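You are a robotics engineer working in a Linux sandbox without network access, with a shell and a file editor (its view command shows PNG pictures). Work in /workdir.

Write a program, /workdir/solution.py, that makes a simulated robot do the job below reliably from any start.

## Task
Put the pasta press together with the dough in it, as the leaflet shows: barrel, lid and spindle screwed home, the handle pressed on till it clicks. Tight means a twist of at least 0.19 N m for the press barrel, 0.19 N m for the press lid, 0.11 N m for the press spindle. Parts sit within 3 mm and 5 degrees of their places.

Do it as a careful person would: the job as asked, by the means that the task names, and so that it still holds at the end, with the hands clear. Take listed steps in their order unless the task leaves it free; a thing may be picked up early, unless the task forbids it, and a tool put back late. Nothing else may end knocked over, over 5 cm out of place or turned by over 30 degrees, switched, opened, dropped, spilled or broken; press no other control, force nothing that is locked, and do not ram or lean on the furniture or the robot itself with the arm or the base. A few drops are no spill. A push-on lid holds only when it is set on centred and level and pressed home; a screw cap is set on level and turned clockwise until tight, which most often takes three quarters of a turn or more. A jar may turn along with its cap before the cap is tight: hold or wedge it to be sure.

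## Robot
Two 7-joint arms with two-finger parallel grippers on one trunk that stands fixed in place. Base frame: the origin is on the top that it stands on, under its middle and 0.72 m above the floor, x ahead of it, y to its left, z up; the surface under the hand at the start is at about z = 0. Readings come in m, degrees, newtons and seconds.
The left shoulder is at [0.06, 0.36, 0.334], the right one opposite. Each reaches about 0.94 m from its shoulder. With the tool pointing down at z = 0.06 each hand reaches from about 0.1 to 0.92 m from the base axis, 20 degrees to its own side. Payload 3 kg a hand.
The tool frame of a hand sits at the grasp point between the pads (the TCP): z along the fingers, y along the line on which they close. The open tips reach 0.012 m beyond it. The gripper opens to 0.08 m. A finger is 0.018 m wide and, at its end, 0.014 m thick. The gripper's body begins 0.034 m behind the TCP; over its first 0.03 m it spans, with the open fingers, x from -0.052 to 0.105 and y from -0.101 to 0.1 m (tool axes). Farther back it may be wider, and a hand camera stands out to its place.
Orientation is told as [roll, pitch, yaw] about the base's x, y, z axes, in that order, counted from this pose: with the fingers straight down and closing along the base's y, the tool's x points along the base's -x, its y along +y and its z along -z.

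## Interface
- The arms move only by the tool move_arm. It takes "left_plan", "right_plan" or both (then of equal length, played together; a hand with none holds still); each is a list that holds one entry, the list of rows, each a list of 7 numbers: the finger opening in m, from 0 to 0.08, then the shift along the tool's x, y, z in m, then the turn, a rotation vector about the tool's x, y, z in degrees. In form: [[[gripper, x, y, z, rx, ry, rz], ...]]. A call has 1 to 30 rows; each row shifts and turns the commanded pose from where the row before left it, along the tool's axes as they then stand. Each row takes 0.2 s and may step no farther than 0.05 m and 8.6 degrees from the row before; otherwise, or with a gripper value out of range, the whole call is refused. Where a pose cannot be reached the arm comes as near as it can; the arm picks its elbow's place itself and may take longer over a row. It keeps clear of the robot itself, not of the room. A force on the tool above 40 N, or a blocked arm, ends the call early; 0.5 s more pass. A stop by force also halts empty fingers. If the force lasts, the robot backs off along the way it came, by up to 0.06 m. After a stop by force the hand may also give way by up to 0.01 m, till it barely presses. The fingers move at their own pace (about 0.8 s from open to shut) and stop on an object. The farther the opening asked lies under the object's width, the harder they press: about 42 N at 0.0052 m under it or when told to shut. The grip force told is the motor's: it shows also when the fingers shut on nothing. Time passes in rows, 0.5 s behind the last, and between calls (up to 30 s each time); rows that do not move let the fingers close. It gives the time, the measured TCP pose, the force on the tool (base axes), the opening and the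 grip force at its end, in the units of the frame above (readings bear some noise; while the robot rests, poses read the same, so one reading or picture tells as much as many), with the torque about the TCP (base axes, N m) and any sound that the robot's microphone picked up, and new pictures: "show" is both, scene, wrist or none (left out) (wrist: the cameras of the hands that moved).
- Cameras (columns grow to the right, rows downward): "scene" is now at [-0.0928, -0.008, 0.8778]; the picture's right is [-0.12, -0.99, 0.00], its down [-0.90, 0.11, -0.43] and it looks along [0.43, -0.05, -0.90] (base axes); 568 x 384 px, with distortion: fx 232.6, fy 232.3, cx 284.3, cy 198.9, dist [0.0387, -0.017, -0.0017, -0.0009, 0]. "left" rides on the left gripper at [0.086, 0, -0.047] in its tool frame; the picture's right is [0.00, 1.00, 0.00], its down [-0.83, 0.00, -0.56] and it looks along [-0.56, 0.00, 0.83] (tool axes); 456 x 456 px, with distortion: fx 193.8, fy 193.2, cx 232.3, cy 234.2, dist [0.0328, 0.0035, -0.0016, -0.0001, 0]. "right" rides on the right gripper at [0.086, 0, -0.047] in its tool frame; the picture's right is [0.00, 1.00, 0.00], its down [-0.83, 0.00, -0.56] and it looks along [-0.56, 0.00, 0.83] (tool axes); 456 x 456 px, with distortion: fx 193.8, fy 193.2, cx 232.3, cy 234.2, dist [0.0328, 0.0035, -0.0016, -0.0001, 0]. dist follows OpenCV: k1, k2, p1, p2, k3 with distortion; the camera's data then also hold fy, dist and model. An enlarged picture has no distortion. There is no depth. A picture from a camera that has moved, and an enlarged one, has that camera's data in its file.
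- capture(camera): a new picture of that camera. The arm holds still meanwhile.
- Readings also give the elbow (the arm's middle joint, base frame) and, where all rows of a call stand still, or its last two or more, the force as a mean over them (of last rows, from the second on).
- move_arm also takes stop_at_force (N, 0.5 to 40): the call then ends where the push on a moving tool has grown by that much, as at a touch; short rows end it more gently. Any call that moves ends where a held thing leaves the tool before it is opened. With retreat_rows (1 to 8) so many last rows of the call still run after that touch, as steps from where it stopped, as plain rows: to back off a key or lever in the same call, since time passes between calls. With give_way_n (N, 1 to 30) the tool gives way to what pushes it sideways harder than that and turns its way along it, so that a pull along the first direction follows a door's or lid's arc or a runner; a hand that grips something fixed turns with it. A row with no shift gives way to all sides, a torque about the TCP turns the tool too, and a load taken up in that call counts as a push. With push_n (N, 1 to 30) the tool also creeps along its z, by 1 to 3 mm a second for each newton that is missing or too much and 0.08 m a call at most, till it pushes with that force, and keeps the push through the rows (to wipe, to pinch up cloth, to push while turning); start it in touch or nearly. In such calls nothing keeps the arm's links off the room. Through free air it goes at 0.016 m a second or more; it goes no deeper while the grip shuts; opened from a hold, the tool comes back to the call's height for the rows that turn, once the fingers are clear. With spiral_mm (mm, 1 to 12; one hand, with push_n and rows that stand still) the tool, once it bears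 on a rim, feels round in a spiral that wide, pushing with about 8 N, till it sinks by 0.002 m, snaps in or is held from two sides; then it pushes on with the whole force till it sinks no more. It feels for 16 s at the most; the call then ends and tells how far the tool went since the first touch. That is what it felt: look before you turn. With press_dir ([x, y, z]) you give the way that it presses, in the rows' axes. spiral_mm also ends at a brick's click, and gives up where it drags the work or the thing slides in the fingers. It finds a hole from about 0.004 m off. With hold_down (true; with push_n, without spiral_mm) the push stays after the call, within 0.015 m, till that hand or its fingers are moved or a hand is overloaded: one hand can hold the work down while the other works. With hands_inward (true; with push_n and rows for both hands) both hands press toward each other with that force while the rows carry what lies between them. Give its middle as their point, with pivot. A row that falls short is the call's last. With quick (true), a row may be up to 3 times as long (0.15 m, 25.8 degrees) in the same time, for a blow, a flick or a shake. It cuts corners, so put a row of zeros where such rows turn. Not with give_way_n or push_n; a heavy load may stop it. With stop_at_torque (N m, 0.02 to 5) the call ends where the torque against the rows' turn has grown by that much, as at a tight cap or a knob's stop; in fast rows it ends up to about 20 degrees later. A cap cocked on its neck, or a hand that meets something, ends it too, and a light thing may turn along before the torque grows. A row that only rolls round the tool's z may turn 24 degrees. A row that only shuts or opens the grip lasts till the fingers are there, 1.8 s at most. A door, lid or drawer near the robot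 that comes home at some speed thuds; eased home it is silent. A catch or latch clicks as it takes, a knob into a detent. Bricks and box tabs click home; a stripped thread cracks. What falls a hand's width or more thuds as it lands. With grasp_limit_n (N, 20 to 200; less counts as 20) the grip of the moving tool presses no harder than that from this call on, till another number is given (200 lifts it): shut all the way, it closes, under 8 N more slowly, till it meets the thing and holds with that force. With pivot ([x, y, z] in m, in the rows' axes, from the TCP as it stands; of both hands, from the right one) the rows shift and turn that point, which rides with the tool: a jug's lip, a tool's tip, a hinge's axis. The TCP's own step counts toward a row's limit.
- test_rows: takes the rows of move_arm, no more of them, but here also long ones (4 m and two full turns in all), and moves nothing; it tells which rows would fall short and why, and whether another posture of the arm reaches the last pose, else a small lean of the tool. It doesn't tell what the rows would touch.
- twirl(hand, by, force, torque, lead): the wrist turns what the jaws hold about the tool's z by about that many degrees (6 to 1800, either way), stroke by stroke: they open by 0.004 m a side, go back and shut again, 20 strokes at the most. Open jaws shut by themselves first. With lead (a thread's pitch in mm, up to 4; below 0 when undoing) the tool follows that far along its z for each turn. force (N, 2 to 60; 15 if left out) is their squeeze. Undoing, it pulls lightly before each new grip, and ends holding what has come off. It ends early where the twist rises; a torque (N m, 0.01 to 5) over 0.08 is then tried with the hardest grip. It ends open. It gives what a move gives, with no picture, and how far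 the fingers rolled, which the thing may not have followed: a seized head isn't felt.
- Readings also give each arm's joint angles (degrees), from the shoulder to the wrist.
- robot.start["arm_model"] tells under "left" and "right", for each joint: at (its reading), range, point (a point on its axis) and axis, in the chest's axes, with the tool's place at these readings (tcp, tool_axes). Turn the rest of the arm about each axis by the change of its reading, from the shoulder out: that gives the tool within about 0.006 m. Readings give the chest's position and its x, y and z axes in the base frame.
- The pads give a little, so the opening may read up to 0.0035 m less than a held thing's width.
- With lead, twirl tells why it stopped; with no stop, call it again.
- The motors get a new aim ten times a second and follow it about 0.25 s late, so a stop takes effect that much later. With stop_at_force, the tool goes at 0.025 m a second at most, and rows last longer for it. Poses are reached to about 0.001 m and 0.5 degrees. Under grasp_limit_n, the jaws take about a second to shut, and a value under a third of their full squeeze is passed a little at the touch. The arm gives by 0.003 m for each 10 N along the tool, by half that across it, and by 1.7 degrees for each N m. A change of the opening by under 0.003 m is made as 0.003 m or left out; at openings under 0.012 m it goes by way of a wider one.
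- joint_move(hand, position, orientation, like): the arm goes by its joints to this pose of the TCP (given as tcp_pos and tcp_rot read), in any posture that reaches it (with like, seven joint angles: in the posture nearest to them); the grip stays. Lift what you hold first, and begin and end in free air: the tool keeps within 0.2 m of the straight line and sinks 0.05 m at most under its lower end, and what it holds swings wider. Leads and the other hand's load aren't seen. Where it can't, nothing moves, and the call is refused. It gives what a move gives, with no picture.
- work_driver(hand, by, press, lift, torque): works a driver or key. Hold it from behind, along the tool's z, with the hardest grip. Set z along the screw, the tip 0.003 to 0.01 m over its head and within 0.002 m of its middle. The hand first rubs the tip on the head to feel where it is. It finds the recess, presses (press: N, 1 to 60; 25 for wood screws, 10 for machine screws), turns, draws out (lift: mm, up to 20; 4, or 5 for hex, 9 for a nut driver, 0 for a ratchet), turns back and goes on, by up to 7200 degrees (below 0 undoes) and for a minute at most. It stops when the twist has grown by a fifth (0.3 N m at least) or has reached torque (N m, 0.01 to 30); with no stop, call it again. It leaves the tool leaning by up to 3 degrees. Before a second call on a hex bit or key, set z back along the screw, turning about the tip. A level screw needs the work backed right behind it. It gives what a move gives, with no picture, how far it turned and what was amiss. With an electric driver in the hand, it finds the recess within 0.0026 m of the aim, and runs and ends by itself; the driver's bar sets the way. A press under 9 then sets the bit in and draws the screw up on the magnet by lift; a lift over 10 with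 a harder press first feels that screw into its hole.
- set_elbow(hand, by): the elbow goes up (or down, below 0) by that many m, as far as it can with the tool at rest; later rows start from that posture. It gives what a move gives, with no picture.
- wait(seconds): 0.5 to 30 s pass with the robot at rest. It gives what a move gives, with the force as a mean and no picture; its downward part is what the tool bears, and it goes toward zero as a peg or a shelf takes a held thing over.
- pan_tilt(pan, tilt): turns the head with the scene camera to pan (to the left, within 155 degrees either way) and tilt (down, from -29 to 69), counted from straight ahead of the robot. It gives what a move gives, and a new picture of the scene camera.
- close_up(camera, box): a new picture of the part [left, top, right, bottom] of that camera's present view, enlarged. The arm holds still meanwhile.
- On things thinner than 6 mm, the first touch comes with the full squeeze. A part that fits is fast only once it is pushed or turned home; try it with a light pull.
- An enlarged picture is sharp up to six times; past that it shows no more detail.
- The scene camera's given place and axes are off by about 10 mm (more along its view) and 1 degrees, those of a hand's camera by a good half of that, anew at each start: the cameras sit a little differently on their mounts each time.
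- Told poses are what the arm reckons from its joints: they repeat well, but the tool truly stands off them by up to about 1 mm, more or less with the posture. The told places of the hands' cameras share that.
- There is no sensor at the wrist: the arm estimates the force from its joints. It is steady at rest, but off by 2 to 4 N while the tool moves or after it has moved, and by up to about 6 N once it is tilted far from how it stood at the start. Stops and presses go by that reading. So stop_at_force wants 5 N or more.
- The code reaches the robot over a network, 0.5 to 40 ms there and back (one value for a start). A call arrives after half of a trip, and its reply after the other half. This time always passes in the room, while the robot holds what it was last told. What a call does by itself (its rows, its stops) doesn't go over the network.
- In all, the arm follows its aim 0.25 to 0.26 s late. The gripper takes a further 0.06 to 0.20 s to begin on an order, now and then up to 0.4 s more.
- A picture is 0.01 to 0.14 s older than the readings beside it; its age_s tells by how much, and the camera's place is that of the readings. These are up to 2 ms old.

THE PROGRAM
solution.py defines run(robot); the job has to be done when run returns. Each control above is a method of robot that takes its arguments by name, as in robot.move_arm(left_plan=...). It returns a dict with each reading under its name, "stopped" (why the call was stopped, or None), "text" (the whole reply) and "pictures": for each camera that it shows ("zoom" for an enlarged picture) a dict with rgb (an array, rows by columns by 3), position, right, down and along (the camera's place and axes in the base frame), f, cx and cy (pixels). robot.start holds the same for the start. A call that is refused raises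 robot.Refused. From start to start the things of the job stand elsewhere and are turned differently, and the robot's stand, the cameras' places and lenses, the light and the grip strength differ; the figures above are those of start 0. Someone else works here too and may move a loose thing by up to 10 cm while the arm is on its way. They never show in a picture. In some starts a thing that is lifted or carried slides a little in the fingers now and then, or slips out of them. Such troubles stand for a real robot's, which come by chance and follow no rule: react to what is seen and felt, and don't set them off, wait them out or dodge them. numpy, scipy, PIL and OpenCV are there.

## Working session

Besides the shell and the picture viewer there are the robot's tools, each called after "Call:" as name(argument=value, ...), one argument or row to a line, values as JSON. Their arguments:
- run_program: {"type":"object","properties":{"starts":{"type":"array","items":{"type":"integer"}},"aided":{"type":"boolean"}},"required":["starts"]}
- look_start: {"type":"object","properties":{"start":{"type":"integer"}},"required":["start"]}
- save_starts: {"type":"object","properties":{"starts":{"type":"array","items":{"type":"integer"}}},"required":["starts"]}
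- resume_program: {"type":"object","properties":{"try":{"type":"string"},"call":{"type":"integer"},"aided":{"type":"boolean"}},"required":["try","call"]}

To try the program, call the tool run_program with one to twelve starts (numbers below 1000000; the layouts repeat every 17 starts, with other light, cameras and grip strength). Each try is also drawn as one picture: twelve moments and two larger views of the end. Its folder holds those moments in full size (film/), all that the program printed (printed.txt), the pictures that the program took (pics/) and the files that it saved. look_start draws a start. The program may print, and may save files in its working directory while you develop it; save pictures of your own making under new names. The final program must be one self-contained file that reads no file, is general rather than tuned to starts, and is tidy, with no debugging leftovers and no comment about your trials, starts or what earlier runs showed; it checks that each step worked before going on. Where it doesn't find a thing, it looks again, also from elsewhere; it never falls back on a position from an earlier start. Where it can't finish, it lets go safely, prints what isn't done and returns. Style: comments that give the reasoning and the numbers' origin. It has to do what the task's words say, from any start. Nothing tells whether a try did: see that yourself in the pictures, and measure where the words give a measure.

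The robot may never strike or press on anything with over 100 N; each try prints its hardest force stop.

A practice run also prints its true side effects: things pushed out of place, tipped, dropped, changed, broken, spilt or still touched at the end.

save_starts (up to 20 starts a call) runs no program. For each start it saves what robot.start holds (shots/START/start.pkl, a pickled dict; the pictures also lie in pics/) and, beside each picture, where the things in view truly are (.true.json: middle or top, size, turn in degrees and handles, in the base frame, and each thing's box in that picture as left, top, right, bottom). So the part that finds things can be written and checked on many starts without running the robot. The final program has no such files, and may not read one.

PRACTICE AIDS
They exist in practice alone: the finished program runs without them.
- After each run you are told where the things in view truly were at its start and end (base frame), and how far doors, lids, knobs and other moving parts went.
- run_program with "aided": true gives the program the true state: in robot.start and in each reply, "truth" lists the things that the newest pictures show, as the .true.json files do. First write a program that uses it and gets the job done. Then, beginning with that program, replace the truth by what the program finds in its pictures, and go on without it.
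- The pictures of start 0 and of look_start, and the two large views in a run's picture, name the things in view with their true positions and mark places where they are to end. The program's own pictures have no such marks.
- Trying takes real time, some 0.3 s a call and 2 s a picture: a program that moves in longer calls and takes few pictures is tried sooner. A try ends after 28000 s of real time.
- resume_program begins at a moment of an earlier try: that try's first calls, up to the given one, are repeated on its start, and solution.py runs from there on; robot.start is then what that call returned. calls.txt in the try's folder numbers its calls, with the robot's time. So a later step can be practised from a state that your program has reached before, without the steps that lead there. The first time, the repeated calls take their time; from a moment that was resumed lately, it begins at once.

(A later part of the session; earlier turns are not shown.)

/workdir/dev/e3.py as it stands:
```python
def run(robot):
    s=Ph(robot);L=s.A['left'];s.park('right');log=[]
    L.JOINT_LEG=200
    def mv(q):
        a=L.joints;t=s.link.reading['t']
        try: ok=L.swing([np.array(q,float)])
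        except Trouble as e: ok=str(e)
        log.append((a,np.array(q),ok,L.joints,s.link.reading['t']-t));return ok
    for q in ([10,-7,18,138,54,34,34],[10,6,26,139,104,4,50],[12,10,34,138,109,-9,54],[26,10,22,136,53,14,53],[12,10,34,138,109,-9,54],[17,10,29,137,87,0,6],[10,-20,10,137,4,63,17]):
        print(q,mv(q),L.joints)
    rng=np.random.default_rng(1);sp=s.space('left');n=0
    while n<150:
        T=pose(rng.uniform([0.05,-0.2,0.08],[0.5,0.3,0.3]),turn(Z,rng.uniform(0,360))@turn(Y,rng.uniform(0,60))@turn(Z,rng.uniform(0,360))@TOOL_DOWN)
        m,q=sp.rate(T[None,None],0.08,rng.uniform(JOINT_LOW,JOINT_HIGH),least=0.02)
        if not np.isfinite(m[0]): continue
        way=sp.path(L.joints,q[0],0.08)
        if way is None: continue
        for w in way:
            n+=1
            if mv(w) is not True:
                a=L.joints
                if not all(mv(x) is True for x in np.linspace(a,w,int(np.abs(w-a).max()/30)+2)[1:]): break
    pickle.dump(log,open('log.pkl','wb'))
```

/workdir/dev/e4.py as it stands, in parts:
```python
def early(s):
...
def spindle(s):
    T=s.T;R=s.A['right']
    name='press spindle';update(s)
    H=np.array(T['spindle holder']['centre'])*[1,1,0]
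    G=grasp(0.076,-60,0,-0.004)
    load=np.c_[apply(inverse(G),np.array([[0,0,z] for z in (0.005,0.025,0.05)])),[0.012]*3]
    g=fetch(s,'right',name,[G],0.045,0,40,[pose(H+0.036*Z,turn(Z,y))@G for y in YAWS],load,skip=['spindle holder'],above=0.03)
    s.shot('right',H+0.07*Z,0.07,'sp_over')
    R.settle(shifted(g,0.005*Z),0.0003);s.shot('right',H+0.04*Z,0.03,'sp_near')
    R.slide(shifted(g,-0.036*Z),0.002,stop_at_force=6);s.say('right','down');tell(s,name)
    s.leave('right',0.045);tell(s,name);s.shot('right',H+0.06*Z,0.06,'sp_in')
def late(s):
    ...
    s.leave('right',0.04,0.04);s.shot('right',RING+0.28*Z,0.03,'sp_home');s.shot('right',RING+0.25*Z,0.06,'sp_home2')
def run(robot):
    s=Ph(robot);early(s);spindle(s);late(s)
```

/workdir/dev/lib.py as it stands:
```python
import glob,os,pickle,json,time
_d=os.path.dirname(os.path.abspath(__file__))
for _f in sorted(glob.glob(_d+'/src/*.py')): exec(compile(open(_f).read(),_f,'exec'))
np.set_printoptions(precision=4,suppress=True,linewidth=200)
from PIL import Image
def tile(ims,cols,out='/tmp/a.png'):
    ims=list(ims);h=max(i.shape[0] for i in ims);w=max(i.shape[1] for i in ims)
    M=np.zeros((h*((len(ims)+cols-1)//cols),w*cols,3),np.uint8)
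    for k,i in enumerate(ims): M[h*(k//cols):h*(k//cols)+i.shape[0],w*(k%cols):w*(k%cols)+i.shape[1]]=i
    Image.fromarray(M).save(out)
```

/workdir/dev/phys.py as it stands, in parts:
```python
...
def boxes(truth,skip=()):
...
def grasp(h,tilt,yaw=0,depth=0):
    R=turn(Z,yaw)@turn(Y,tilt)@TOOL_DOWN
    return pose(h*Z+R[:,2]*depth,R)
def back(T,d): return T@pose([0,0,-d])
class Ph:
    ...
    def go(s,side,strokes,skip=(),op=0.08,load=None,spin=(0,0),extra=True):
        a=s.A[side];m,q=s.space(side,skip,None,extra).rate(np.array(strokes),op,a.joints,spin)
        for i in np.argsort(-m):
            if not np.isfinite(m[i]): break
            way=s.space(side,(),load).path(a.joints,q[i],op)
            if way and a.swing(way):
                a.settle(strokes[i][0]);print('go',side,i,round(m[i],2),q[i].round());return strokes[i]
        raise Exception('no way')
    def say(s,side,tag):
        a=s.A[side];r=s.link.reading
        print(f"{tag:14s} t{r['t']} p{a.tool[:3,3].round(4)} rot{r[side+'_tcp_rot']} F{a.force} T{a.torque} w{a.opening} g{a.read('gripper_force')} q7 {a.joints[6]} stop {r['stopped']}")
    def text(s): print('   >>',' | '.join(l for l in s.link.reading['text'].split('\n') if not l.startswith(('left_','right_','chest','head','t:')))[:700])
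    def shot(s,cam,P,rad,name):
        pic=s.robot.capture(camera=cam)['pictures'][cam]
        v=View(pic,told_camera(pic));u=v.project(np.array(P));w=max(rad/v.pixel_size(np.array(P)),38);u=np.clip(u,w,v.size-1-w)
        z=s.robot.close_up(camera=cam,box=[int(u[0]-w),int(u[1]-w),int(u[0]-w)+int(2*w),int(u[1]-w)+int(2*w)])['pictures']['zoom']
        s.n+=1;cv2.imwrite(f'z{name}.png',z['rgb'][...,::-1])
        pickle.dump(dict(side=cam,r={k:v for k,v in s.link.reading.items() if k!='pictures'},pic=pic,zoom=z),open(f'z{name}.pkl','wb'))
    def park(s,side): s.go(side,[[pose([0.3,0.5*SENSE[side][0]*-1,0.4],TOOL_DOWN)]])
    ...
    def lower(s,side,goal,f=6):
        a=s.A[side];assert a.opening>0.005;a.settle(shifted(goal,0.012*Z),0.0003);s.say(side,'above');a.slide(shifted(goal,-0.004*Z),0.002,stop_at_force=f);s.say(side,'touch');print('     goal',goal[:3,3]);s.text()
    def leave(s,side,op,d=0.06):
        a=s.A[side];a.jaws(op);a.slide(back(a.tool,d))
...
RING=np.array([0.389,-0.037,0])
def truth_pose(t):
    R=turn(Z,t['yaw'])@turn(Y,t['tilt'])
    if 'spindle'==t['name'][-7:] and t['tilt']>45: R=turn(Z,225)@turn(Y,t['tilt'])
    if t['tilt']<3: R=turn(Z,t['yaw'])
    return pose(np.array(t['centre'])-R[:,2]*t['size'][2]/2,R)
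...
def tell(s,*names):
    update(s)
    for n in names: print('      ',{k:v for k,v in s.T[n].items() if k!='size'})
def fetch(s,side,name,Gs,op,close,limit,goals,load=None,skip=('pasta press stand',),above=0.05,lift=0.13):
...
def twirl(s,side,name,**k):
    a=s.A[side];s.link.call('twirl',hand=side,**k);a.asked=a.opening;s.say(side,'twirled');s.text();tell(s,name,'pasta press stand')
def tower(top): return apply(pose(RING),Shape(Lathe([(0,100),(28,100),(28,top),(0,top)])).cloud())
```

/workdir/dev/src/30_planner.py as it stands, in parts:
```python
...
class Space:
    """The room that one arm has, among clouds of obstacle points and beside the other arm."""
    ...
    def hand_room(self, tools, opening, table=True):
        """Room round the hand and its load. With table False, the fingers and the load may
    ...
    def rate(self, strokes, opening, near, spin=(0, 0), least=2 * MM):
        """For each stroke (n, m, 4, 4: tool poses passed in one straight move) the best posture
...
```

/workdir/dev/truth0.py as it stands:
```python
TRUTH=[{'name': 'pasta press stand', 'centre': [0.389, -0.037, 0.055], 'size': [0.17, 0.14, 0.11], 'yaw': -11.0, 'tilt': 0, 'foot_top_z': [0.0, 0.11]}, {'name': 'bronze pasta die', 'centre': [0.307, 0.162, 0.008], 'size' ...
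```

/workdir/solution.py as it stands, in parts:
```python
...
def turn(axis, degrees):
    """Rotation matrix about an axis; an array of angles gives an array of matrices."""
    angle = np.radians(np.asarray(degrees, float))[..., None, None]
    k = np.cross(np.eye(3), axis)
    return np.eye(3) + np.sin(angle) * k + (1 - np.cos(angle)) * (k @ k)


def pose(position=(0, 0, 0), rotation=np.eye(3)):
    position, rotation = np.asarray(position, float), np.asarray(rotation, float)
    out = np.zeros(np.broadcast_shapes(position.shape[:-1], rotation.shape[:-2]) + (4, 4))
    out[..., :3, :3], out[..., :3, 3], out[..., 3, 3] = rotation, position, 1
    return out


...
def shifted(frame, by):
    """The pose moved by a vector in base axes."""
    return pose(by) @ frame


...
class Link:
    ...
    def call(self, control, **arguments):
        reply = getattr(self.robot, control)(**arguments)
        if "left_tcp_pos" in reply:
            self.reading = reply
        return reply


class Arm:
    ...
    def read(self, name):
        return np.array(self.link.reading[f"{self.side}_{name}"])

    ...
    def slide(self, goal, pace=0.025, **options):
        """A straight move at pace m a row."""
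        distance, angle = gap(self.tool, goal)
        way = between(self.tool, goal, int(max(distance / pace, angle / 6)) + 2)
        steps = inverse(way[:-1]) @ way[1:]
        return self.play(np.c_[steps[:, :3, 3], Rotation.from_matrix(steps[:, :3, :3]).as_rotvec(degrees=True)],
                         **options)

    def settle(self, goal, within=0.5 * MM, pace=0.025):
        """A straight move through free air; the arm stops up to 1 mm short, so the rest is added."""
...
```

Call:
run_program(
  starts=[17],
  aided=true,
)

```text
start 17: the program crashed; ended at 206 s after 144 calls; force stops 0; side effects: none; picture: runs/021_start17/film.png
truly, at the start (base frame, m): pasta press stand middle [0.389, -0.037, 0.055], turned -11.0 degrees; bronze pasta die middle [0.307, 0.162, 0.008], turned 10.0 degrees; pasta dough middle [0.444, 0.216, 0.025], turned -94.0 degrees; press piston middle [0.247, 0.04, 0.013], turned 76.0 degrees; press barrel middle [0.184, 0.125, 0.026], turned 20.0 degrees; press lid middle [0.218, -0.228, 0.017], turned 100.0 degrees; press spindle middle [0.505, -0.192, 0.011], turned 117.0 degrees; press handle middle [0.179, -0.098, 0.01], turned 156.0 degrees; pasta press leaflet middle [0.643, 0.084, 0.118], turned -92.0 degrees; dough board middle [0.42, 0.16, 0.005], turned -86.0 degrees; drying rod middle [0.345, 0.269, 0.017], turned -90.0 degrees; drying rod middle [0.35, 0.309, 0.017], turned -90.0 degrees; drying rod middle [0.348, 0.349, 0.017], turned -90.0 degrees; drying rod middle [0.355, 0.389, 0.017], turned -90.0 degrees; rod rest middle [0.35, 0.388, 0.01], turned -90.0 degrees; drip pan middle [0.428, -0.39, 0.013], turned -90.0 degrees
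truly, at the end (base frame, m): pasta press stand middle [0.389, -0.037, 0.055], turned -12.0 degrees; press piston middle [0.389, -0.038, 0.181], turned 61.0 degrees; press barrel middle [0.389, -0.037, 0.148], turned 30.0 degrees; press lid middle [0.129, -0.189, 0.017], turned 103.0 degrees; press handle middle [0.179, -0.098, 0.01], turned 156.0 degrees; rack handle middle [0.209, -0.33, 0.045], turned 0.0 degrees; spindle holder middle [0.36, -0.18, 0.018], turned -90.0 degrees; notched rail middle [0.267, -0.39, 0.036], turned -90.0 degrees; rail holder middle [0.265, -0.39, 0.01], turned -90.0 degrees; notched rail middle [0.322, -0.39, 0.036], turned -90.0 degrees; rack handle middle [0.209, -0.45, 0.045], turned 0.0 degrees; drip pan middle [0.428, -0.39, 0.013], turned -90.0 degrees; drying rod middle [0.353, 0.509, 0.017], turned -90.0 degrees; drying rod middle [0.346, 0.469, 0.017], turned -90.0 degrees; drying rod middle [0.351, 0.429, 0.017], turned -90.0 degrees; drying rod middle [0.355, 0.389, 0.017], turned -90.0 degrees
right hand): the force on the tool changed by as much as was asked; the commanded pose now lies on the row's line, as far along as the tool got
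go right 6 -0.3 [  34.   -8.   10.  141.    2.   47. -137.]
twirled        t147.3 p[ 0.3892 -0.036   0.1824] rot[0.0, -0.7, 40.6] F[-0.2  0.5  0.2] T[ 0.07  0.01 -0.03] w0.0703 g0.0 q7 3.8 stop the twist at the wrist rose to the torque asked for
   >> fingers rolled: 1093.0 | strokes: 8 | stopped: the twist at the wrist rose to the torque asked for
       {'name': 'press barrel', 'centre': [0.389, -0.037, 0.148], 'yaw': 30.0, 'tilt': 0, 'foot_top_z': [0.1, 0.195]}
       {'name': 'pasta press stand', 'centre': [0.389, -0.037, 0.055], 'yaw': -12.0, 'tilt': 0, 'foot_top_z': [0.0, 0.11]}
go right 6 -0.13 [ 55.  40.   1.  93.  -1.  47. -29.]
gripped        t160.3 p[0.4441 0.2162 0.045 ] rot[0.3, -0.4, 86.0] F[-0.1 -0.3  1.5] T[0.27 0.04 0.09] w0.0318 g2.3 q7 -28.2 stop None
lifted         t162.7 p[0.4434 0.2164 0.2444] rot[0.2, 0.0, 86.0] F[ 0.3  0.7 -0.9] T[ 0.    0.04 -0.01] w0.0318 g2.6 q7 -28.8 stop None
go right 2 -0.14 [ 54.  -9.  -9. 141.  -2.  48. -14.]
       {'name': 'pasta dough', 'centre': [0.39, -0.037, 0.239], 'yaw': -120.0, 'tilt': 1, 'foot_top_z': [0.214, 0.264]}
go right 9 -0.39 [ 65.  10.   0. 148.  -0.  21.  79.]
gripped        t182.2 p[0.2464 0.0391 0.0258] rot[0.1, 0.0, -13.9] F[0.1 0.9 0.7] T[-0.03  0.14  0.01] w0.0147 g40.7 q7 81.2 stop None
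lifted         t184.5 p[0.2475 0.0401 0.247 ] rot[0.0, 0.0, -14.0] F[ 0.3  0.7 -0.4] T[ 0.1   0.09 -0.17] w0.0147 g40.7 q7 78.0 stop None
go right 11 -0.09 [ 54.  -9.  -9. 141.  -2.  48.  76.]
       {'name': 'press piston', 'centre': [0.389, -0.038, 0.246], 'yaw': 60.0, 'tilt': 0, 'foot_top_z': [0.233, 0.259]}
go right 5 -2.71 [ -4.   7.  52. 160. 159. -16.  -2.]
moved
Traceback (most recent call last):
  File "solution.py", line 879, in run
    s=Ph(robot);early(s);spindle(s);late(s)
                ~~~~~^^^
  File "solution.py", line 854, in early
    g=fetch(s,'right','press lid',Gs,0.08,0,40,[pose(RING+0.185*Z)@g for g in Gs],lift=0.12)
  File "solution.py", line 818, in fetch
    st=s.go(side,[[back(at@g,0.07),back(at@g,0.03),at@g] for g in Gs],[name],op)
  File "solution.py", line 778, in go
    raise Exception('no way')
Exception: no way
```

```bash
cd /workdir; cut -c1-200 runs/021_*/printed.txt | grep -v "joints allow" | tail -42
```

```text
touch          t28.9 p[ 0.3892 -0.0368  0.1221] rot[0.0, 0.0, 150.3] F[ 0.4 -0.4  1.9] T[0.08 0.19 0.  ] w0.0367 g40.8 q7 -117.7 stop stopped in row 9 (right hand): the force on the tool changed by as
     goal [ 0.389 -0.037  0.122]
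go right 0 -0.43 [ 58.  37.   4. 104.  23.  70.  28.]
gripped        t47.1 p[0.2095 0.1345 0.0243] rot[-0.4, 38.1, 19.8] F[1.4 0.6 0.1] T[0.16 0.05 0.02] w0.0468 g40.6 q7 27.7 stop None
lifted         t48.8 p[0.2098 0.1335 0.1547] rot[-0.1, 37.9, 19.9] F[ 1.   0.9 -4.8] T[0.21 0.03 0.  ] w0.0468 g40.9 q7 32.2 stop None
go right 7 -0.2 [  37.   26.    4.   99.    8.  109. -170.]
       {'name': 'press barrel', 'centre': [0.389, -0.038, 0.206], 'yaw': 31.0, 'tilt': 0, 'foot_top_z': [0.158, 0.254]}
above          t60.8 p[ 0.3885 -0.0372  0.1918] rot[-0.2, -54.6, -150.2] F[ 0.9 -0.2 -5.4] T[0.37 0.09 0.05] w0.0468 g40.7 q7 -169.4 stop None
touch          t62.8 p[ 0.389  -0.0365  0.1821] rot[0.0, -55.2, -150.0] F[ 2.1  1.4 -4.2] T[0.13 0.18 0.04] w0.0468 g41.0 q7 -169.5 stop stopped in row 7 (right hand): the force on the tool changed by
     goal [ 0.389 -0.037  0.179]
go right 6 -0.3 [  34.   -8.   10.  141.    2.   47. -137.]
twirled        t147.3 p[ 0.3892 -0.036   0.1824] rot[0.0, -0.7, 40.6] F[-0.2  0.5  0.2] T[ 0.07  0.01 -0.03] w0.0703 g0.0 q7 3.8 stop the twist at the wrist rose to the torque asked for
   >> fingers rolled: 1093.0 | strokes: 8 | stopped: the twist at the wrist rose to the torque asked for
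       {'name': 'press barrel', 'centre': [0.389, -0.037, 0.148], 'yaw': 30.0, 'tilt': 0, 'foot_top_z': [0.1, 0.195]}
       {'name': 'pasta press stand', 'centre': [0.389, -0.037, 0.055], 'yaw': -12.0, 'tilt': 0, 'foot_top_z': [0.0, 0.11]}
go right 6 -0.13 [ 55.  40.   1.  93.  -1.  47. -29.]
gripped        t160.3 p[0.4441 0.2162 0.045 ] rot[0.3, -0.4, 86.0] F[-0.1 -0.3  1.5] T[0.27 0.04 0.09] w0.0318 g2.3 q7 -28.2 stop None
lifted         t162.7 p[0.4434 0.2164 0.2444] rot[0.2, 0.0, 86.0] F[ 0.3  0.7 -0.9] T[ 0.    0.04 -0.01] w0.0318 g2.6 q7 -28.8 stop None
go right 2 -0.14 [ 54.  -9.  -9. 141.  -2.  48. -14.]
       {'name': 'pasta dough', 'centre': [0.39, -0.037, 0.239], 'yaw': -120.0, 'tilt': 1, 'foot_top_z': [0.214, 0.264]}
go right 9 -0.39 [ 65.  10.   0. 148.  -0.  21.  79.]
gripped        t182.2 p[0.2464 0.0391 0.0258] rot[0.1, 0.0, -13.9] F[0.1 0.9 0.7] T[-0.03  0.14  0.01] w0.0147 g40.7 q7 81.2 stop None
lifted         t184.5 p[0.2475 0.0401 0.247 ] rot[0.0, 0.0, -14.0] F[ 0.3  0.7 -0.4] T[ 0.1   0.09 -0.17] w0.0147 g40.7 q7 78.0 stop None
go right 11 -0.09 [ 54.  -9.  -9. 141.  -2.  48.  76.]
       {'name': 'press piston', 'centre': [0.389, -0.038, 0.246], 'yaw': 60.0, 'tilt': 0, 'foot_top_z': [0.233, 0.259]}
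go right 5 -2.71 [ -4.   7.  52. 160. 159. -16.  -2.]
moved
Traceback (most recent call last):
  File "solution.py", line 879, in run
    s=Ph(robot);early(s);spindle(s);late(s)
                ~~~~~^^^
  File "solution.py", line 854, in early
    g=fetch(s,'right','press lid',Gs,0.08,0,40,[pose(RING+0.185*Z)@g for g in Gs],lift=0.12)
  File "solution.py", line 818, in fetch
    st=s.go(side,[[back(at@g,0.07),back(at@g,0.03),at@g] for g in Gs],[name],op)
  File "solution.py", line 778, in go
    raise Exception('no way')
Exception: no way
```

```bash
cd /workdir/dev; python3 - <<'E'
s=open('e4.py').read()
s=s.replace("""    g=fetch(s,'right','press lid',Gs,0.08,0,40,[pose(RING+0.185*Z)@g for g in Gs],lift=0.12)
    s.lower('right',g);twirl(s,'right','press lid',by=1800,force=30,lead=2,torque=0.4);s.leave('right',0.08,0.05);s.extra=tower(217)""",
"""    s.park('right')
    g=fetch(s,'left','press lid',Gs,0.08,0,40,[pose(RING+0.185*Z)@g for g in Gs],np.array([[0,0,0,0.035]]),lift=0.2)
    s.lower('left',g);twirl(s,'left','press lid',by=1800,force=30,lead=2,torque=0.4);s.leave('left',0.08,0.05);s.extra=tower(217);s.park('left')""")
s=s.replace("def run(robot):","""def handle(s):
    T=s.T;L=s.A['left'];name='press handle';tell(s,'press spindle');top=T['press spindle']['foot_top_z'][1];s.park('right');s.extra=tower(top*1000)
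    Gs=[grasp(0.014,0,y) for y in (0,180)]
    g=fetch(s,'left',name,Gs,0.045,0,200,[pose(RING+top*Z,turn(Z,T['press spindle']['yaw']+y))@Gs[0] for y in (0,90,180,270)],np.array([[x,0,0,0.015] for x in np.linspace(-.06,.06,7)]),above=0.03,lift=0.28)
    s.shot('left',RING+(top+0.015)*Z,0.05,'h_over')
    L.settle(shifted(g,0.003*Z),0.0003);s.say('left','above');s.shot('left',RING+(top+0.005)*Z,0.03,'h_near')
    for f in (6,10,15,20,25,30):
        L.slide(shifted(L.tool,-0.02*Z),0.001,stop_at_force=f);s.say('left',f'push {f}');s.text();tell(s,name)
    s.shot('left',RING+(top-0.005)*Z,0.03,'h_on')
    L.slide(shifted(L.tool,0.003*Z),0.001,stop_at_force=5);s.say('left','pull');s.text();tell(s,name,'press spindle')
    s.leave('left',0.045,0.05);tell(s,name);s.shot('left',RING+top*Z,0.08,'h_end')
def run(robot):""").replace("late(s)\n","late(s);handle(s)\n") if 0 else s.replace("def run(robot):\n    s=Ph(robot);early(s);spindle(s);late(s)","""def handle(s):
    T=s.T;L=s.A['left'];name='press handle';tell(s,'press spindle');top=T['press spindle']['foot_top_z'][1];s.park('right');s.extra=tower(top*1000)
    Gs=[grasp(0.014,0,y) for y in (0,180)]
    g=fetch(s,'left',name,Gs,0.045,0,200,[pose(RING+top*Z,turn(Z,T['press spindle']['yaw']+y))@Gs[0] for y in (0,90,180,270)],np.array([[x,0,0,0.015] for x in np.linspace(-.06,.06,7)]),above=0.03,lift=0.28)
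    s.shot('left',RING+(top+0.015)*Z,0.05,'h_over')
    L.settle(shifted(g,0.003*Z),0.0003);s.say('left','above');s.shot('left',RING+(top+0.005)*Z,0.03,'h_near')
    for f in (6,10,15,20,25,30):
        L.slide(shifted(L.tool,-0.02*Z),0.001,stop_at_force=f);s.say('left',f'push {f}');s.text();tell(s,name)
        if 'click' in s.link.reading['text']: break
    s.shot('left',RING+(top-0.005)*Z,0.03,'h_on')
    L.slide(shifted(L.tool,0.003*Z),0.001,stop_at_force=5);s.say('left','pull');s.text();tell(s,name,'press spindle')
    s.leave('left',0.045,0.05);tell(s,name);s.shot('left',RING+top*Z,0.08,'h_end')
def run(robot):
    s=Ph(robot);early(s);spindle(s);late(s);handle(s)""")
open('e4.py','w').write(s)
E
cat src/*.py truth0.py phys.py e4.py > ../solution.py
```

```text
(no output)
```

Call:
run_program(
  starts=[17],
  aided=true,
)

```text
start 17: the program crashed; ended at 322 s after 204 calls; force stops 0; side effects: none; picture: runs/022_start17/film.png
truly, at the start (base frame, m): pasta press stand middle [0.389, -0.037, 0.055], turned -11.0 degrees; bronze pasta die middle [0.307, 0.162, 0.008], turned 10.0 degrees; pasta dough middle [0.444, 0.216, 0.025], turned -94.0 degrees; press piston middle [0.247, 0.04, 0.013], turned 76.0 degrees; press barrel middle [0.184, 0.125, 0.026], turned 20.0 degrees; press lid middle [0.218, -0.228, 0.017], turned 100.0 degrees; press spindle middle [0.505, -0.192, 0.011], turned 117.0 degrees; press handle middle [0.179, -0.098, 0.01], turned 156.0 degrees; pasta press leaflet middle [0.643, 0.084, 0.118], turned -92.0 degrees; dough board middle [0.42, 0.16, 0.005], turned -86.0 degrees; drying rod middle [0.345, 0.269, 0.017], turned -90.0 degrees; drying rod middle [0.35, 0.309, 0.017], turned -90.0 degrees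; drying rod middle [0.348, 0.349, 0.017], turned -90.0 degrees; drying rod middle [0.355, 0.389, 0.017], turned -90.0 degrees; rod rest middle [0.35, 0.388, 0.01], turned -90.0 degrees; drip pan middle [0.428, -0.39, 0.013], turned -90.0 degrees
truly, at the end (base frame, m): pasta press stand middle [0.389, -0.037, 0.055], turned -12.0 degrees; press barrel middle [0.389, -0.037, 0.148], turned 30.0 degrees; press lid middle [0.389, -0.037, 0.201], turned 109.0 degrees; press spindle middle [0.505, -0.192, 0.011], turned 117.0 degrees; press handle middle [0.179, -0.098, 0.01], turned 156.0 degrees; rack handle middle [0.209, -0.45, 0.045], turned 0.0 degrees; notched rail middle [0.322, -0.39, 0.036], turned -90.0 degrees; notched rail middle [0.267, -0.39, 0.036], turned -90.0 degrees; drying rod middle [0.353, 0.509, 0.017], turned -90.0 degrees; drying rod middle [0.346, 0.469, 0.017], turned -90.0 degrees; rack handle middle [0.209, -0.33, 0.045], turned 0.0 degrees; drying rod middle [0.351, 0.429, 0.017], turned -90.0 degrees; drying rod middle [0.355, 0.389, 0.017], turned -90.0 degrees; rail holder middle [0.265, -0.39, 0.01], turned -90.0 degrees; rod rest middle [0.35, 0.388, 0.01], turned -90.0 degrees; drying rod middle [0.348, 0.349, 0.017], turned -90.0 degrees
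ght 0 -0.14 [-28. -53.  -1. 153.  -1.  80. -29.]
go left 5 -1.75 [ 65.  32.  10. 114.  -9.  35. -29.]
gripped        t229.3 p[ 0.2183 -0.2278  0.016 ] rot[0.2, 0.1, -109.9] F[-1.6  1.5 -0.2] T[ 0.05 -0.2   0.02] w0.0549 g41.0 q7 -26.2 stop None
lifted         t231.6 p[ 0.2188 -0.2285  0.2163] rot[-0.3, -0.1, -110.0] F[ 1.3 -1.4 -2.1] T[ 0.12  0.13 -0.02] w0.0549 g40.7 q7 -31.0 stop None
go left 9 -0.38 [-37.  18.  89. 130. -23.  52. -23.]
       {'name': 'press lid', 'centre': [0.389, -0.038, 0.252], 'yaw': 120.0, 'tilt': 0, 'foot_top_z': [0.235, 0.269]}
above          t242.9 p[ 0.3892 -0.0367  0.2137] rot[-0.4, 0.0, -90.0] F[ 1.1 -0.6 -3.2] T[0.03 0.03 0.  ] w0.0549 g40.4 q7 -21.5 stop None
touch          t244.2 p[ 0.39   -0.0366  0.21  ] rot[-0.3, 0.0, -90.0] F[ 3.  -0.7 -3.6] T[0.07 0.27 0.02] w0.0549 g41.3 q7 -21.2 stop stopped in row 4 (left hand): the force on the tool changed by as much as was asked; the commanded pose now lies on the row's line, as far along as the tool got
     goal [ 0.389 -0.037  0.201]
   >> left joints allow a turn about the tool's z of: [210.0, -150.0] | stopped in row 4 (left hand): the force on the tool changed by as much as was asked; the commanded pose now lies on the row's line, as far along as the tool got
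twirled        t309.1 p[ 0.3888 -0.0374  0.2043] rot[-0.9, 0.4, 78.9] F[ 0.6  0.4 -1.9] T[-0.18 -0.12 -0.05] w0.0701 g0.0 q7 -194.0 stop None
   >> fingers rolled: 1090.0 | strokes: 7
       {'name': 'press lid', 'centre': [0.389, -0.037, 0.201], 'yaw': 109.0, 'tilt': 0, 'foot_top_z': [0.184, 0.218]}
       {'name': 'pasta press stand', 'centre': [0.389, -0.037, 0.055], 'yaw': -12.0, 'tilt': 0, 'foot_top_z': [0.0, 0.11]}
go left 0 -0.23 [-33. -53.   2. 153.   2.  80. -32.]
Traceback (most recent call last):
  File "solution.py", line 892, in run
    s=Ph(robot);early(s);spindle(s);late(s);handle(s)
                         ~~~~~~~^^^
  File "solution.py", line 863, in spindle
    g=fetch(s,'right',name,[G],0.045,0,40,[pose(H+0.036*Z,turn(Z,y))@G for y in YAWS],load,skip=['spindle holder'],above=0.03)
  File "solution.py", line 818, in fetch
    st=s.go(side,[[back(at@g,0.07),back(at@g,0.03),at@g] for g in Gs],[name],op)
  File "solution.py", line 778, in go
    raise Exception('no way')
Exception: no way
```

```bash
cd /workdir; cut -c1-200 runs/022_*/printed.txt | grep -v ">> right joints allow a turn about the tool's z of: .[^|]*$" | tail -n +28
```

```text
go right 2 -0.14 [ 54.  -9.  -9. 141.  -2.  48. -14.]
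       {'name': 'pasta dough', 'centre': [0.39, -0.037, 0.239], 'yaw': -120.0, 'tilt': 0, 'foot_top_z': [0.214, 0.264]}
go right 9 -0.39 [ 65.  10.   0. 148.  -0.  21.  79.]
gripped        t191.0 p[0.2475 0.0399 0.026 ] rot[0.3, 0.2, -14.0] F[-0.3  0.4  1.6] T[-0.12  0.04 -0.04] w0.0147 g41.1 q7 81.0 stop None
lifted         t193.3 p[0.2463 0.0398 0.2452] rot[-0.1, 0.0, -14.1] F[-0.1  1.1  0.5] T[-0.08  0.12 -0.07] w0.0147 g40.4 q7 78.8 stop None
go right 11 -0.09 [ 54.  -9.  -9. 141.  -2.  48.  76.]
       {'name': 'press piston', 'centre': [0.389, -0.037, 0.245], 'yaw': 60.0, 'tilt': 0, 'foot_top_z': [0.232, 0.258]}
go right 0 -0.14 [-28. -53.  -1. 153.  -1.  80. -29.]
go left 5 -1.75 [ 65.  32.  10. 114.  -9.  35. -29.]
gripped        t229.3 p[ 0.2183 -0.2278  0.016 ] rot[0.2, 0.1, -109.9] F[-1.6  1.5 -0.2] T[ 0.05 -0.2   0.02] w0.0549 g41.0 q7 -26.2 stop None
lifted         t231.6 p[ 0.2188 -0.2285  0.2163] rot[-0.3, -0.1, -110.0] F[ 1.3 -1.4 -2.1] T[ 0.12  0.13 -0.02] w0.0549 g40.7 q7 -31.0 stop None
go left 9 -0.38 [-37.  18.  89. 130. -23.  52. -23.]
       {'name': 'press lid', 'centre': [0.389, -0.038, 0.252], 'yaw': 120.0, 'tilt': 0, 'foot_top_z': [0.235, 0.269]}
above          t242.9 p[ 0.3892 -0.0367  0.2137] rot[-0.4, 0.0, -90.0] F[ 1.1 -0.6 -3.2] T[0.03 0.03 0.  ] w0.0549 g40.4 q7 -21.5 stop None
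touch          t244.2 p[ 0.39   -0.0366  0.21  ] rot[-0.3, 0.0, -90.0] F[ 3.  -0.7 -3.6] T[0.07 0.27 0.02] w0.0549 g41.3 q7 -21.2 stop stopped in row 4 (left hand): the force on the tool changed by as
     goal [ 0.389 -0.037  0.201]
   >> left joints allow a turn about the tool's z of: [210.0, -150.0] | stopped in row 4 (left hand): the force on the tool changed by as much as was asked; the commanded pose now lies on the row's li
twirled        t309.1 p[ 0.3888 -0.0374  0.2043] rot[-0.9, 0.4, 78.9] F[ 0.6  0.4 -1.9] T[-0.18 -0.12 -0.05] w0.0701 g0.0 q7 -194.0 stop None
   >> fingers rolled: 1090.0 | strokes: 7
       {'name': 'press lid', 'centre': [0.389, -0.037, 0.201], 'yaw': 109.0, 'tilt': 0, 'foot_top_z': [0.184, 0.218]}
       {'name': 'pasta press stand', 'centre': [0.389, -0.037, 0.055], 'yaw': -12.0, 'tilt': 0, 'foot_top_z': [0.0, 0.11]}
go left 0 -0.23 [-33. -53.   2. 153.   2.  80. -32.]
Traceback (most recent call last):
  File "solution.py", line 892, in run
    s=Ph(robot);early(s);spindle(s);late(s);handle(s)
                         ~~~~~~~^^^
  File "solution.py", line 863, in spindle
    g=fetch(s,'right',name,[G],0.045,0,40,[pose(H+0.036*Z,turn(Z,y))@G for y in YAWS],load,skip=['spindle holder'],above=0.03)
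  File "solution.py", line 818, in fetch
    st=s.go(side,[[back(at@g,0.07),back(at@g,0.03),at@g] for g in Gs],[name],op)
  File "solution.py", line 778, in go
    raise Exception('no way')
Exception: no way
```

```bash
cd /workdir/dev; cat > t4.py <<'E'
from lib import *
exec(open('truth0.py').read());exec(open('phys.py').read())
T={t['name']:t for t in TRUTH}
at=truth_pose(T['press spindle'])
for side in ('right','left'):
  sp=Space(side,boxes(TRUTH,['press spindle']),np.array([-28,-53,-1,153,-1,80,-29.]))
  for tilt in (-50,-60,-70,-80,-90):
    for flip in (0,180):
      g=at@grasp(0.076,tilt,0,-0.004)@pose(rotation=turn(Z,flip))
      m,q=sp.rate(np.array([[back(g,0.07),back(g,0.03),g]]),0.045,np.array([9.6, -20.7, 9.5, 136.9, 3.8, 63.5, 17.0]))
      print(side,tilt,flip,m,q.round(),sp.hand_room(g[None],0.045,False),g[:3,3])
E
./py t4.py
```

```text
right -50 0 [-inf] [[0. 0. 0. 0. 0. 0. 0.]] [-0.0087] [ 0.483  -0.214   0.0173]
right -50 180 [-inf] [[0. 0. 0. 0. 0. 0. 0.]] [-0.02] [ 0.483  -0.214   0.0173]
right -60 0 [-inf] [[0. 0. 0. 0. 0. 0. 0.]] [0.001] [ 0.4835 -0.2135  0.0177]
right -60 180 [-inf] [[0. 0. 0. 0. 0. 0. 0.]] [-0.0197] [ 0.4835 -0.2135  0.0177]
right -70 0 [-0.9853] [[ 32.  12.  -6. 151.  59.   7. 103.]] [0.012] [ 0.4839 -0.2131  0.0179]
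right -70 180 [-inf] [[0. 0. 0. 0. 0. 0. 0.]] [-0.0181] [ 0.4839 -0.2131  0.0179]
right -80 0 [-0.4304] [[ -21.   15.   34.  149.  -22.   16. -191.]] [0.0232] [ 0.4844 -0.2126  0.018 ]
right -80 180 [-inf] [[0. 0. 0. 0. 0. 0. 0.]] [-0.012] [ 0.4844 -0.2126  0.018 ]
right -90 0 [-1.1415] [[  -7.   16.   25.  141.  -18.   31. -191.]] [0.0091] [ 0.4849 -0.2121  0.018 ]
right -90 180 [-inf] [[0. 0. 0. 0. 0. 0. 0.]] [0.0018] [ 0.4849 -0.2121  0.018 ]
left -50 0 [-inf] [[0. 0. 0. 0. 0. 0. 0.]] [-0.0087] [ 0.483  -0.214   0.0173]
left -50 180 [-inf] [[0. 0. 0. 0. 0. 0. 0.]] [-0.02] [ 0.483  -0.214   0.0173]
left -60 0 [-inf] [[0. 0. 0. 0. 0. 0. 0.]] [0.001] [ 0.4835 -0.2135  0.0177]
left -60 180 [-inf] [[0. 0. 0. 0. 0. 0. 0.]] [-0.0197] [ 0.4835 -0.2135  0.0177]
left -70 0 [-0.7504] [[ 59.  49.  -2.  81. -15.  54. -68.]] [0.012] [ 0.4839 -0.2131  0.0179]
left -70 180 [-inf] [[0. 0. 0. 0. 0. 0. 0.]] [-0.0181] [ 0.4839 -0.2131  0.0179]
left -80 0 [-0.2037] [[ 55.  47.  -0.  85.  -5.  49. -77.]] [0.0232] [ 0.4844 -0.2126  0.018 ]
left -80 180 [-inf] [[0. 0. 0. 0. 0. 0. 0.]] [-0.012] [ 0.4844 -0.2126  0.018 ]
left -90 0 [-1.0028] [[ 48.  46.   5.  87.   3.  46. -86.]] [0.0091] [ 0.4849 -0.2121  0.018 ]
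left -90 180 [-inf] [[0. 0. 0. 0. 0. 0. 0.]] [0.0018] [ 0.4849 -0.2121  0.018 ]
```

```bash
cd /workdir/dev; sed -i 's/G=grasp(0.076,-60,0,-0.004)/G=grasp(0.076,-78,0,-0.004)/; s/s=Ph(robot);early(s);spindle(s);late(s);handle(s)/s=Ph(robot);s.park("left");spindle(s);early(s);late(s);handle(s)/' e4.py
python3 - <<'E'
s=open('phys.py').read()
s=s.replace("a=s.A[side];s.link.call('twirl',hand=side,**k);a.asked=a.opening;s.say(side,'twirled');s.text();tell(s,name,'pasta press stand')",
"""a=s.A[side]
    for i in range(6):
        r=s.link.call('twirl',hand=side,**k);a.asked=a.opening;s.say(side,'twirled');s.text();tell(s,name)
        if r['stopped'] or k['by']<1000: break""")
open('phys.py','w').write(s)
E
cat src/*.py truth0.py phys.py e4.py > ../solution.py
```

```text
(no output)
```

Call:
run_program(
  starts=[17],
  aided=true,
)

```text
start 17: the program ran to its end; ended at 597 s after 378 calls; force stops 0; side effects: none; picture: runs/023_start17/film.png
truly, at the start (base frame, m): pasta press stand middle [0.389, -0.037, 0.055], turned -11.0 degrees; bronze pasta die middle [0.307, 0.162, 0.008], turned 10.0 degrees; pasta dough middle [0.444, 0.216, 0.025], turned -94.0 degrees; press piston middle [0.247, 0.04, 0.013], turned 76.0 degrees; press barrel middle [0.184, 0.125, 0.026], turned 20.0 degrees; press lid middle [0.218, -0.228, 0.017], turned 100.0 degrees; press spindle middle [0.505, -0.192, 0.011], turned 117.0 degrees; press handle middle [0.179, -0.098, 0.01], turned 156.0 degrees; pasta press leaflet middle [0.643, 0.084, 0.118], turned -92.0 degrees; dough board middle [0.42, 0.16, 0.005], turned -86.0 degrees; drying rod middle [0.345, 0.269, 0.017], turned -90.0 degrees; drying rod middle [0.35, 0.309, 0.017], turned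 -90.0 degrees; drying rod middle [0.348, 0.349, 0.017], turned -90.0 degrees; drying rod middle [0.355, 0.389, 0.017], turned -90.0 degrees; rod rest middle [0.35, 0.388, 0.01], turned -90.0 degrees; drip pan middle [0.428, -0.39, 0.013], turned -90.0 degrees
truly, at the end (base frame, m): pasta press stand middle [0.389, -0.037, 0.055], turned -12.0 degrees; press barrel middle [0.389, -0.037, 0.148], turned 29.0 degrees; press lid middle [0.389, -0.037, 0.201], turned 120.0 degrees; press spindle middle [0.389, -0.037, 0.241], turned -141.0 degrees; press handle middle [0.389, -0.037, 0.286], turned -141.0 degrees; rack handle middle [0.209, -0.45, 0.045], turned 0.0 degrees; spindle holder middle [0.36, -0.18, 0.018], turned -90.0 degrees; notched rail middle [0.322, -0.39, 0.036], turned -90.0 degrees; notched rail middle [0.267, -0.39, 0.036], turned -90.0 degrees; pasta press leaflet middle [0.643, 0.084, 0.118], turned -92.0 degrees; rack handle middle [0.209, -0.33, 0.045], turned 0.0 degrees; dough board middle [0.42, 0.16, 0.005], turned -86.0 degrees; rail holder middle [0.265, -0.39, 0.01], turned -90.0 degrees; drip pan middle [0.428, -0.39, 0.013], turned -90.0 degrees; skewer rack base middle [0.34, -0.68, 0.011], turned -90.0 degrees; drying rod middle [0.345, 0.269, 0.017], turned -90.0 degrees
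rd: snap | stopped in row 12 (left hand): the force on the tool changed by as much as was asked; the commanded pose now lies on the row's line, as far along as the tool got
       {'name': 'press handle', 'centre': [0.389, -0.037, 0.286], 'yaw': -141.0, 'tilt': 0, 'foot_top_z': [0.276, 0.295]}
push 25        t589.5 p[ 0.3897 -0.0369  0.2906] rot[-0.5, -0.2, 39.2] F[-0.4  1.3  0.8] T[-0.22 -0.05  0.03] w0.0216 g41.3 q7 89.1 stop stopped in row 12 (left hand): the force on the tool changed by as much as was asked; the commanded pose now lies on the row's line, as far along as the tool got
   >> left joints allow a turn about the tool's z of: [290.0, -30.0] | stopped in row 12 (left hand): the force on the tool changed by as much as was asked; the commanded pose now lies on the row's line, as far along as the tool got
       {'name': 'press handle', 'centre': [0.389, -0.037, 0.286], 'yaw': -141.0, 'tilt': 0, 'foot_top_z': [0.276, 0.295]}
push 30        t593.0 p[ 0.3897 -0.0369  0.2905] rot[-0.5, -0.2, 39.1] F[-0.6  1.5 -0.1] T[-0.25 -0.06  0.01] w0.0216 g40.9 q7 89.1 stop stopped in row 15 (left hand): the force on the tool changed by as much as was asked; the commanded pose now lies on the row's line, as far along as the tool got
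   >> left joints allow a turn about the tool's z of: [290.0, -30.0] | stopped in row 15 (left hand): the force on the tool changed by as much as was asked; the commanded pose now lies on the row's line, as far along as the tool got
       {'name': 'press handle', 'centre': [0.389, -0.037, 0.286], 'yaw': -141.0, 'tilt': 0, 'foot_top_z': [0.276, 0.295]}
pull           t594.4 p[ 0.3896 -0.0368  0.2905] rot[-0.5, -0.2, 39.1] F[ 0.3  0.8 -0.5] T[-0.26 -0.05  0.  ] w0.0216 g40.5 q7 89.1 stop stopped in row 4 (left hand): the force on the tool changed by as much as was asked; the commanded pose now lies on the row's line, as far along as the tool got
   >> left joints allow a turn about the tool's z of: [290.0, -30.0] | stopped in row 4 (left hand): the force on the tool changed by as much as was asked; the commanded pose now lies on the row's line, as far along as the tool got
       {'name': 'press handle', 'centre': [0.389, -0.037, 0.286], 'yaw': -141.0, 'tilt': 0, 'foot_top_z': [0.276, 0.295]}
       {'name': 'press spindle', 'centre': [0.389, -0.037, 0.241], 'yaw': -141.0, 'tilt': 0, 'foot_top_z': [0.194, 0.288]}
       {'name': 'press handle', 'centre': [0.389, -0.037, 0.286], 'yaw': -141.0, 'tilt': 0, 'foot_top_z': [0.276, 0.295]}
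```

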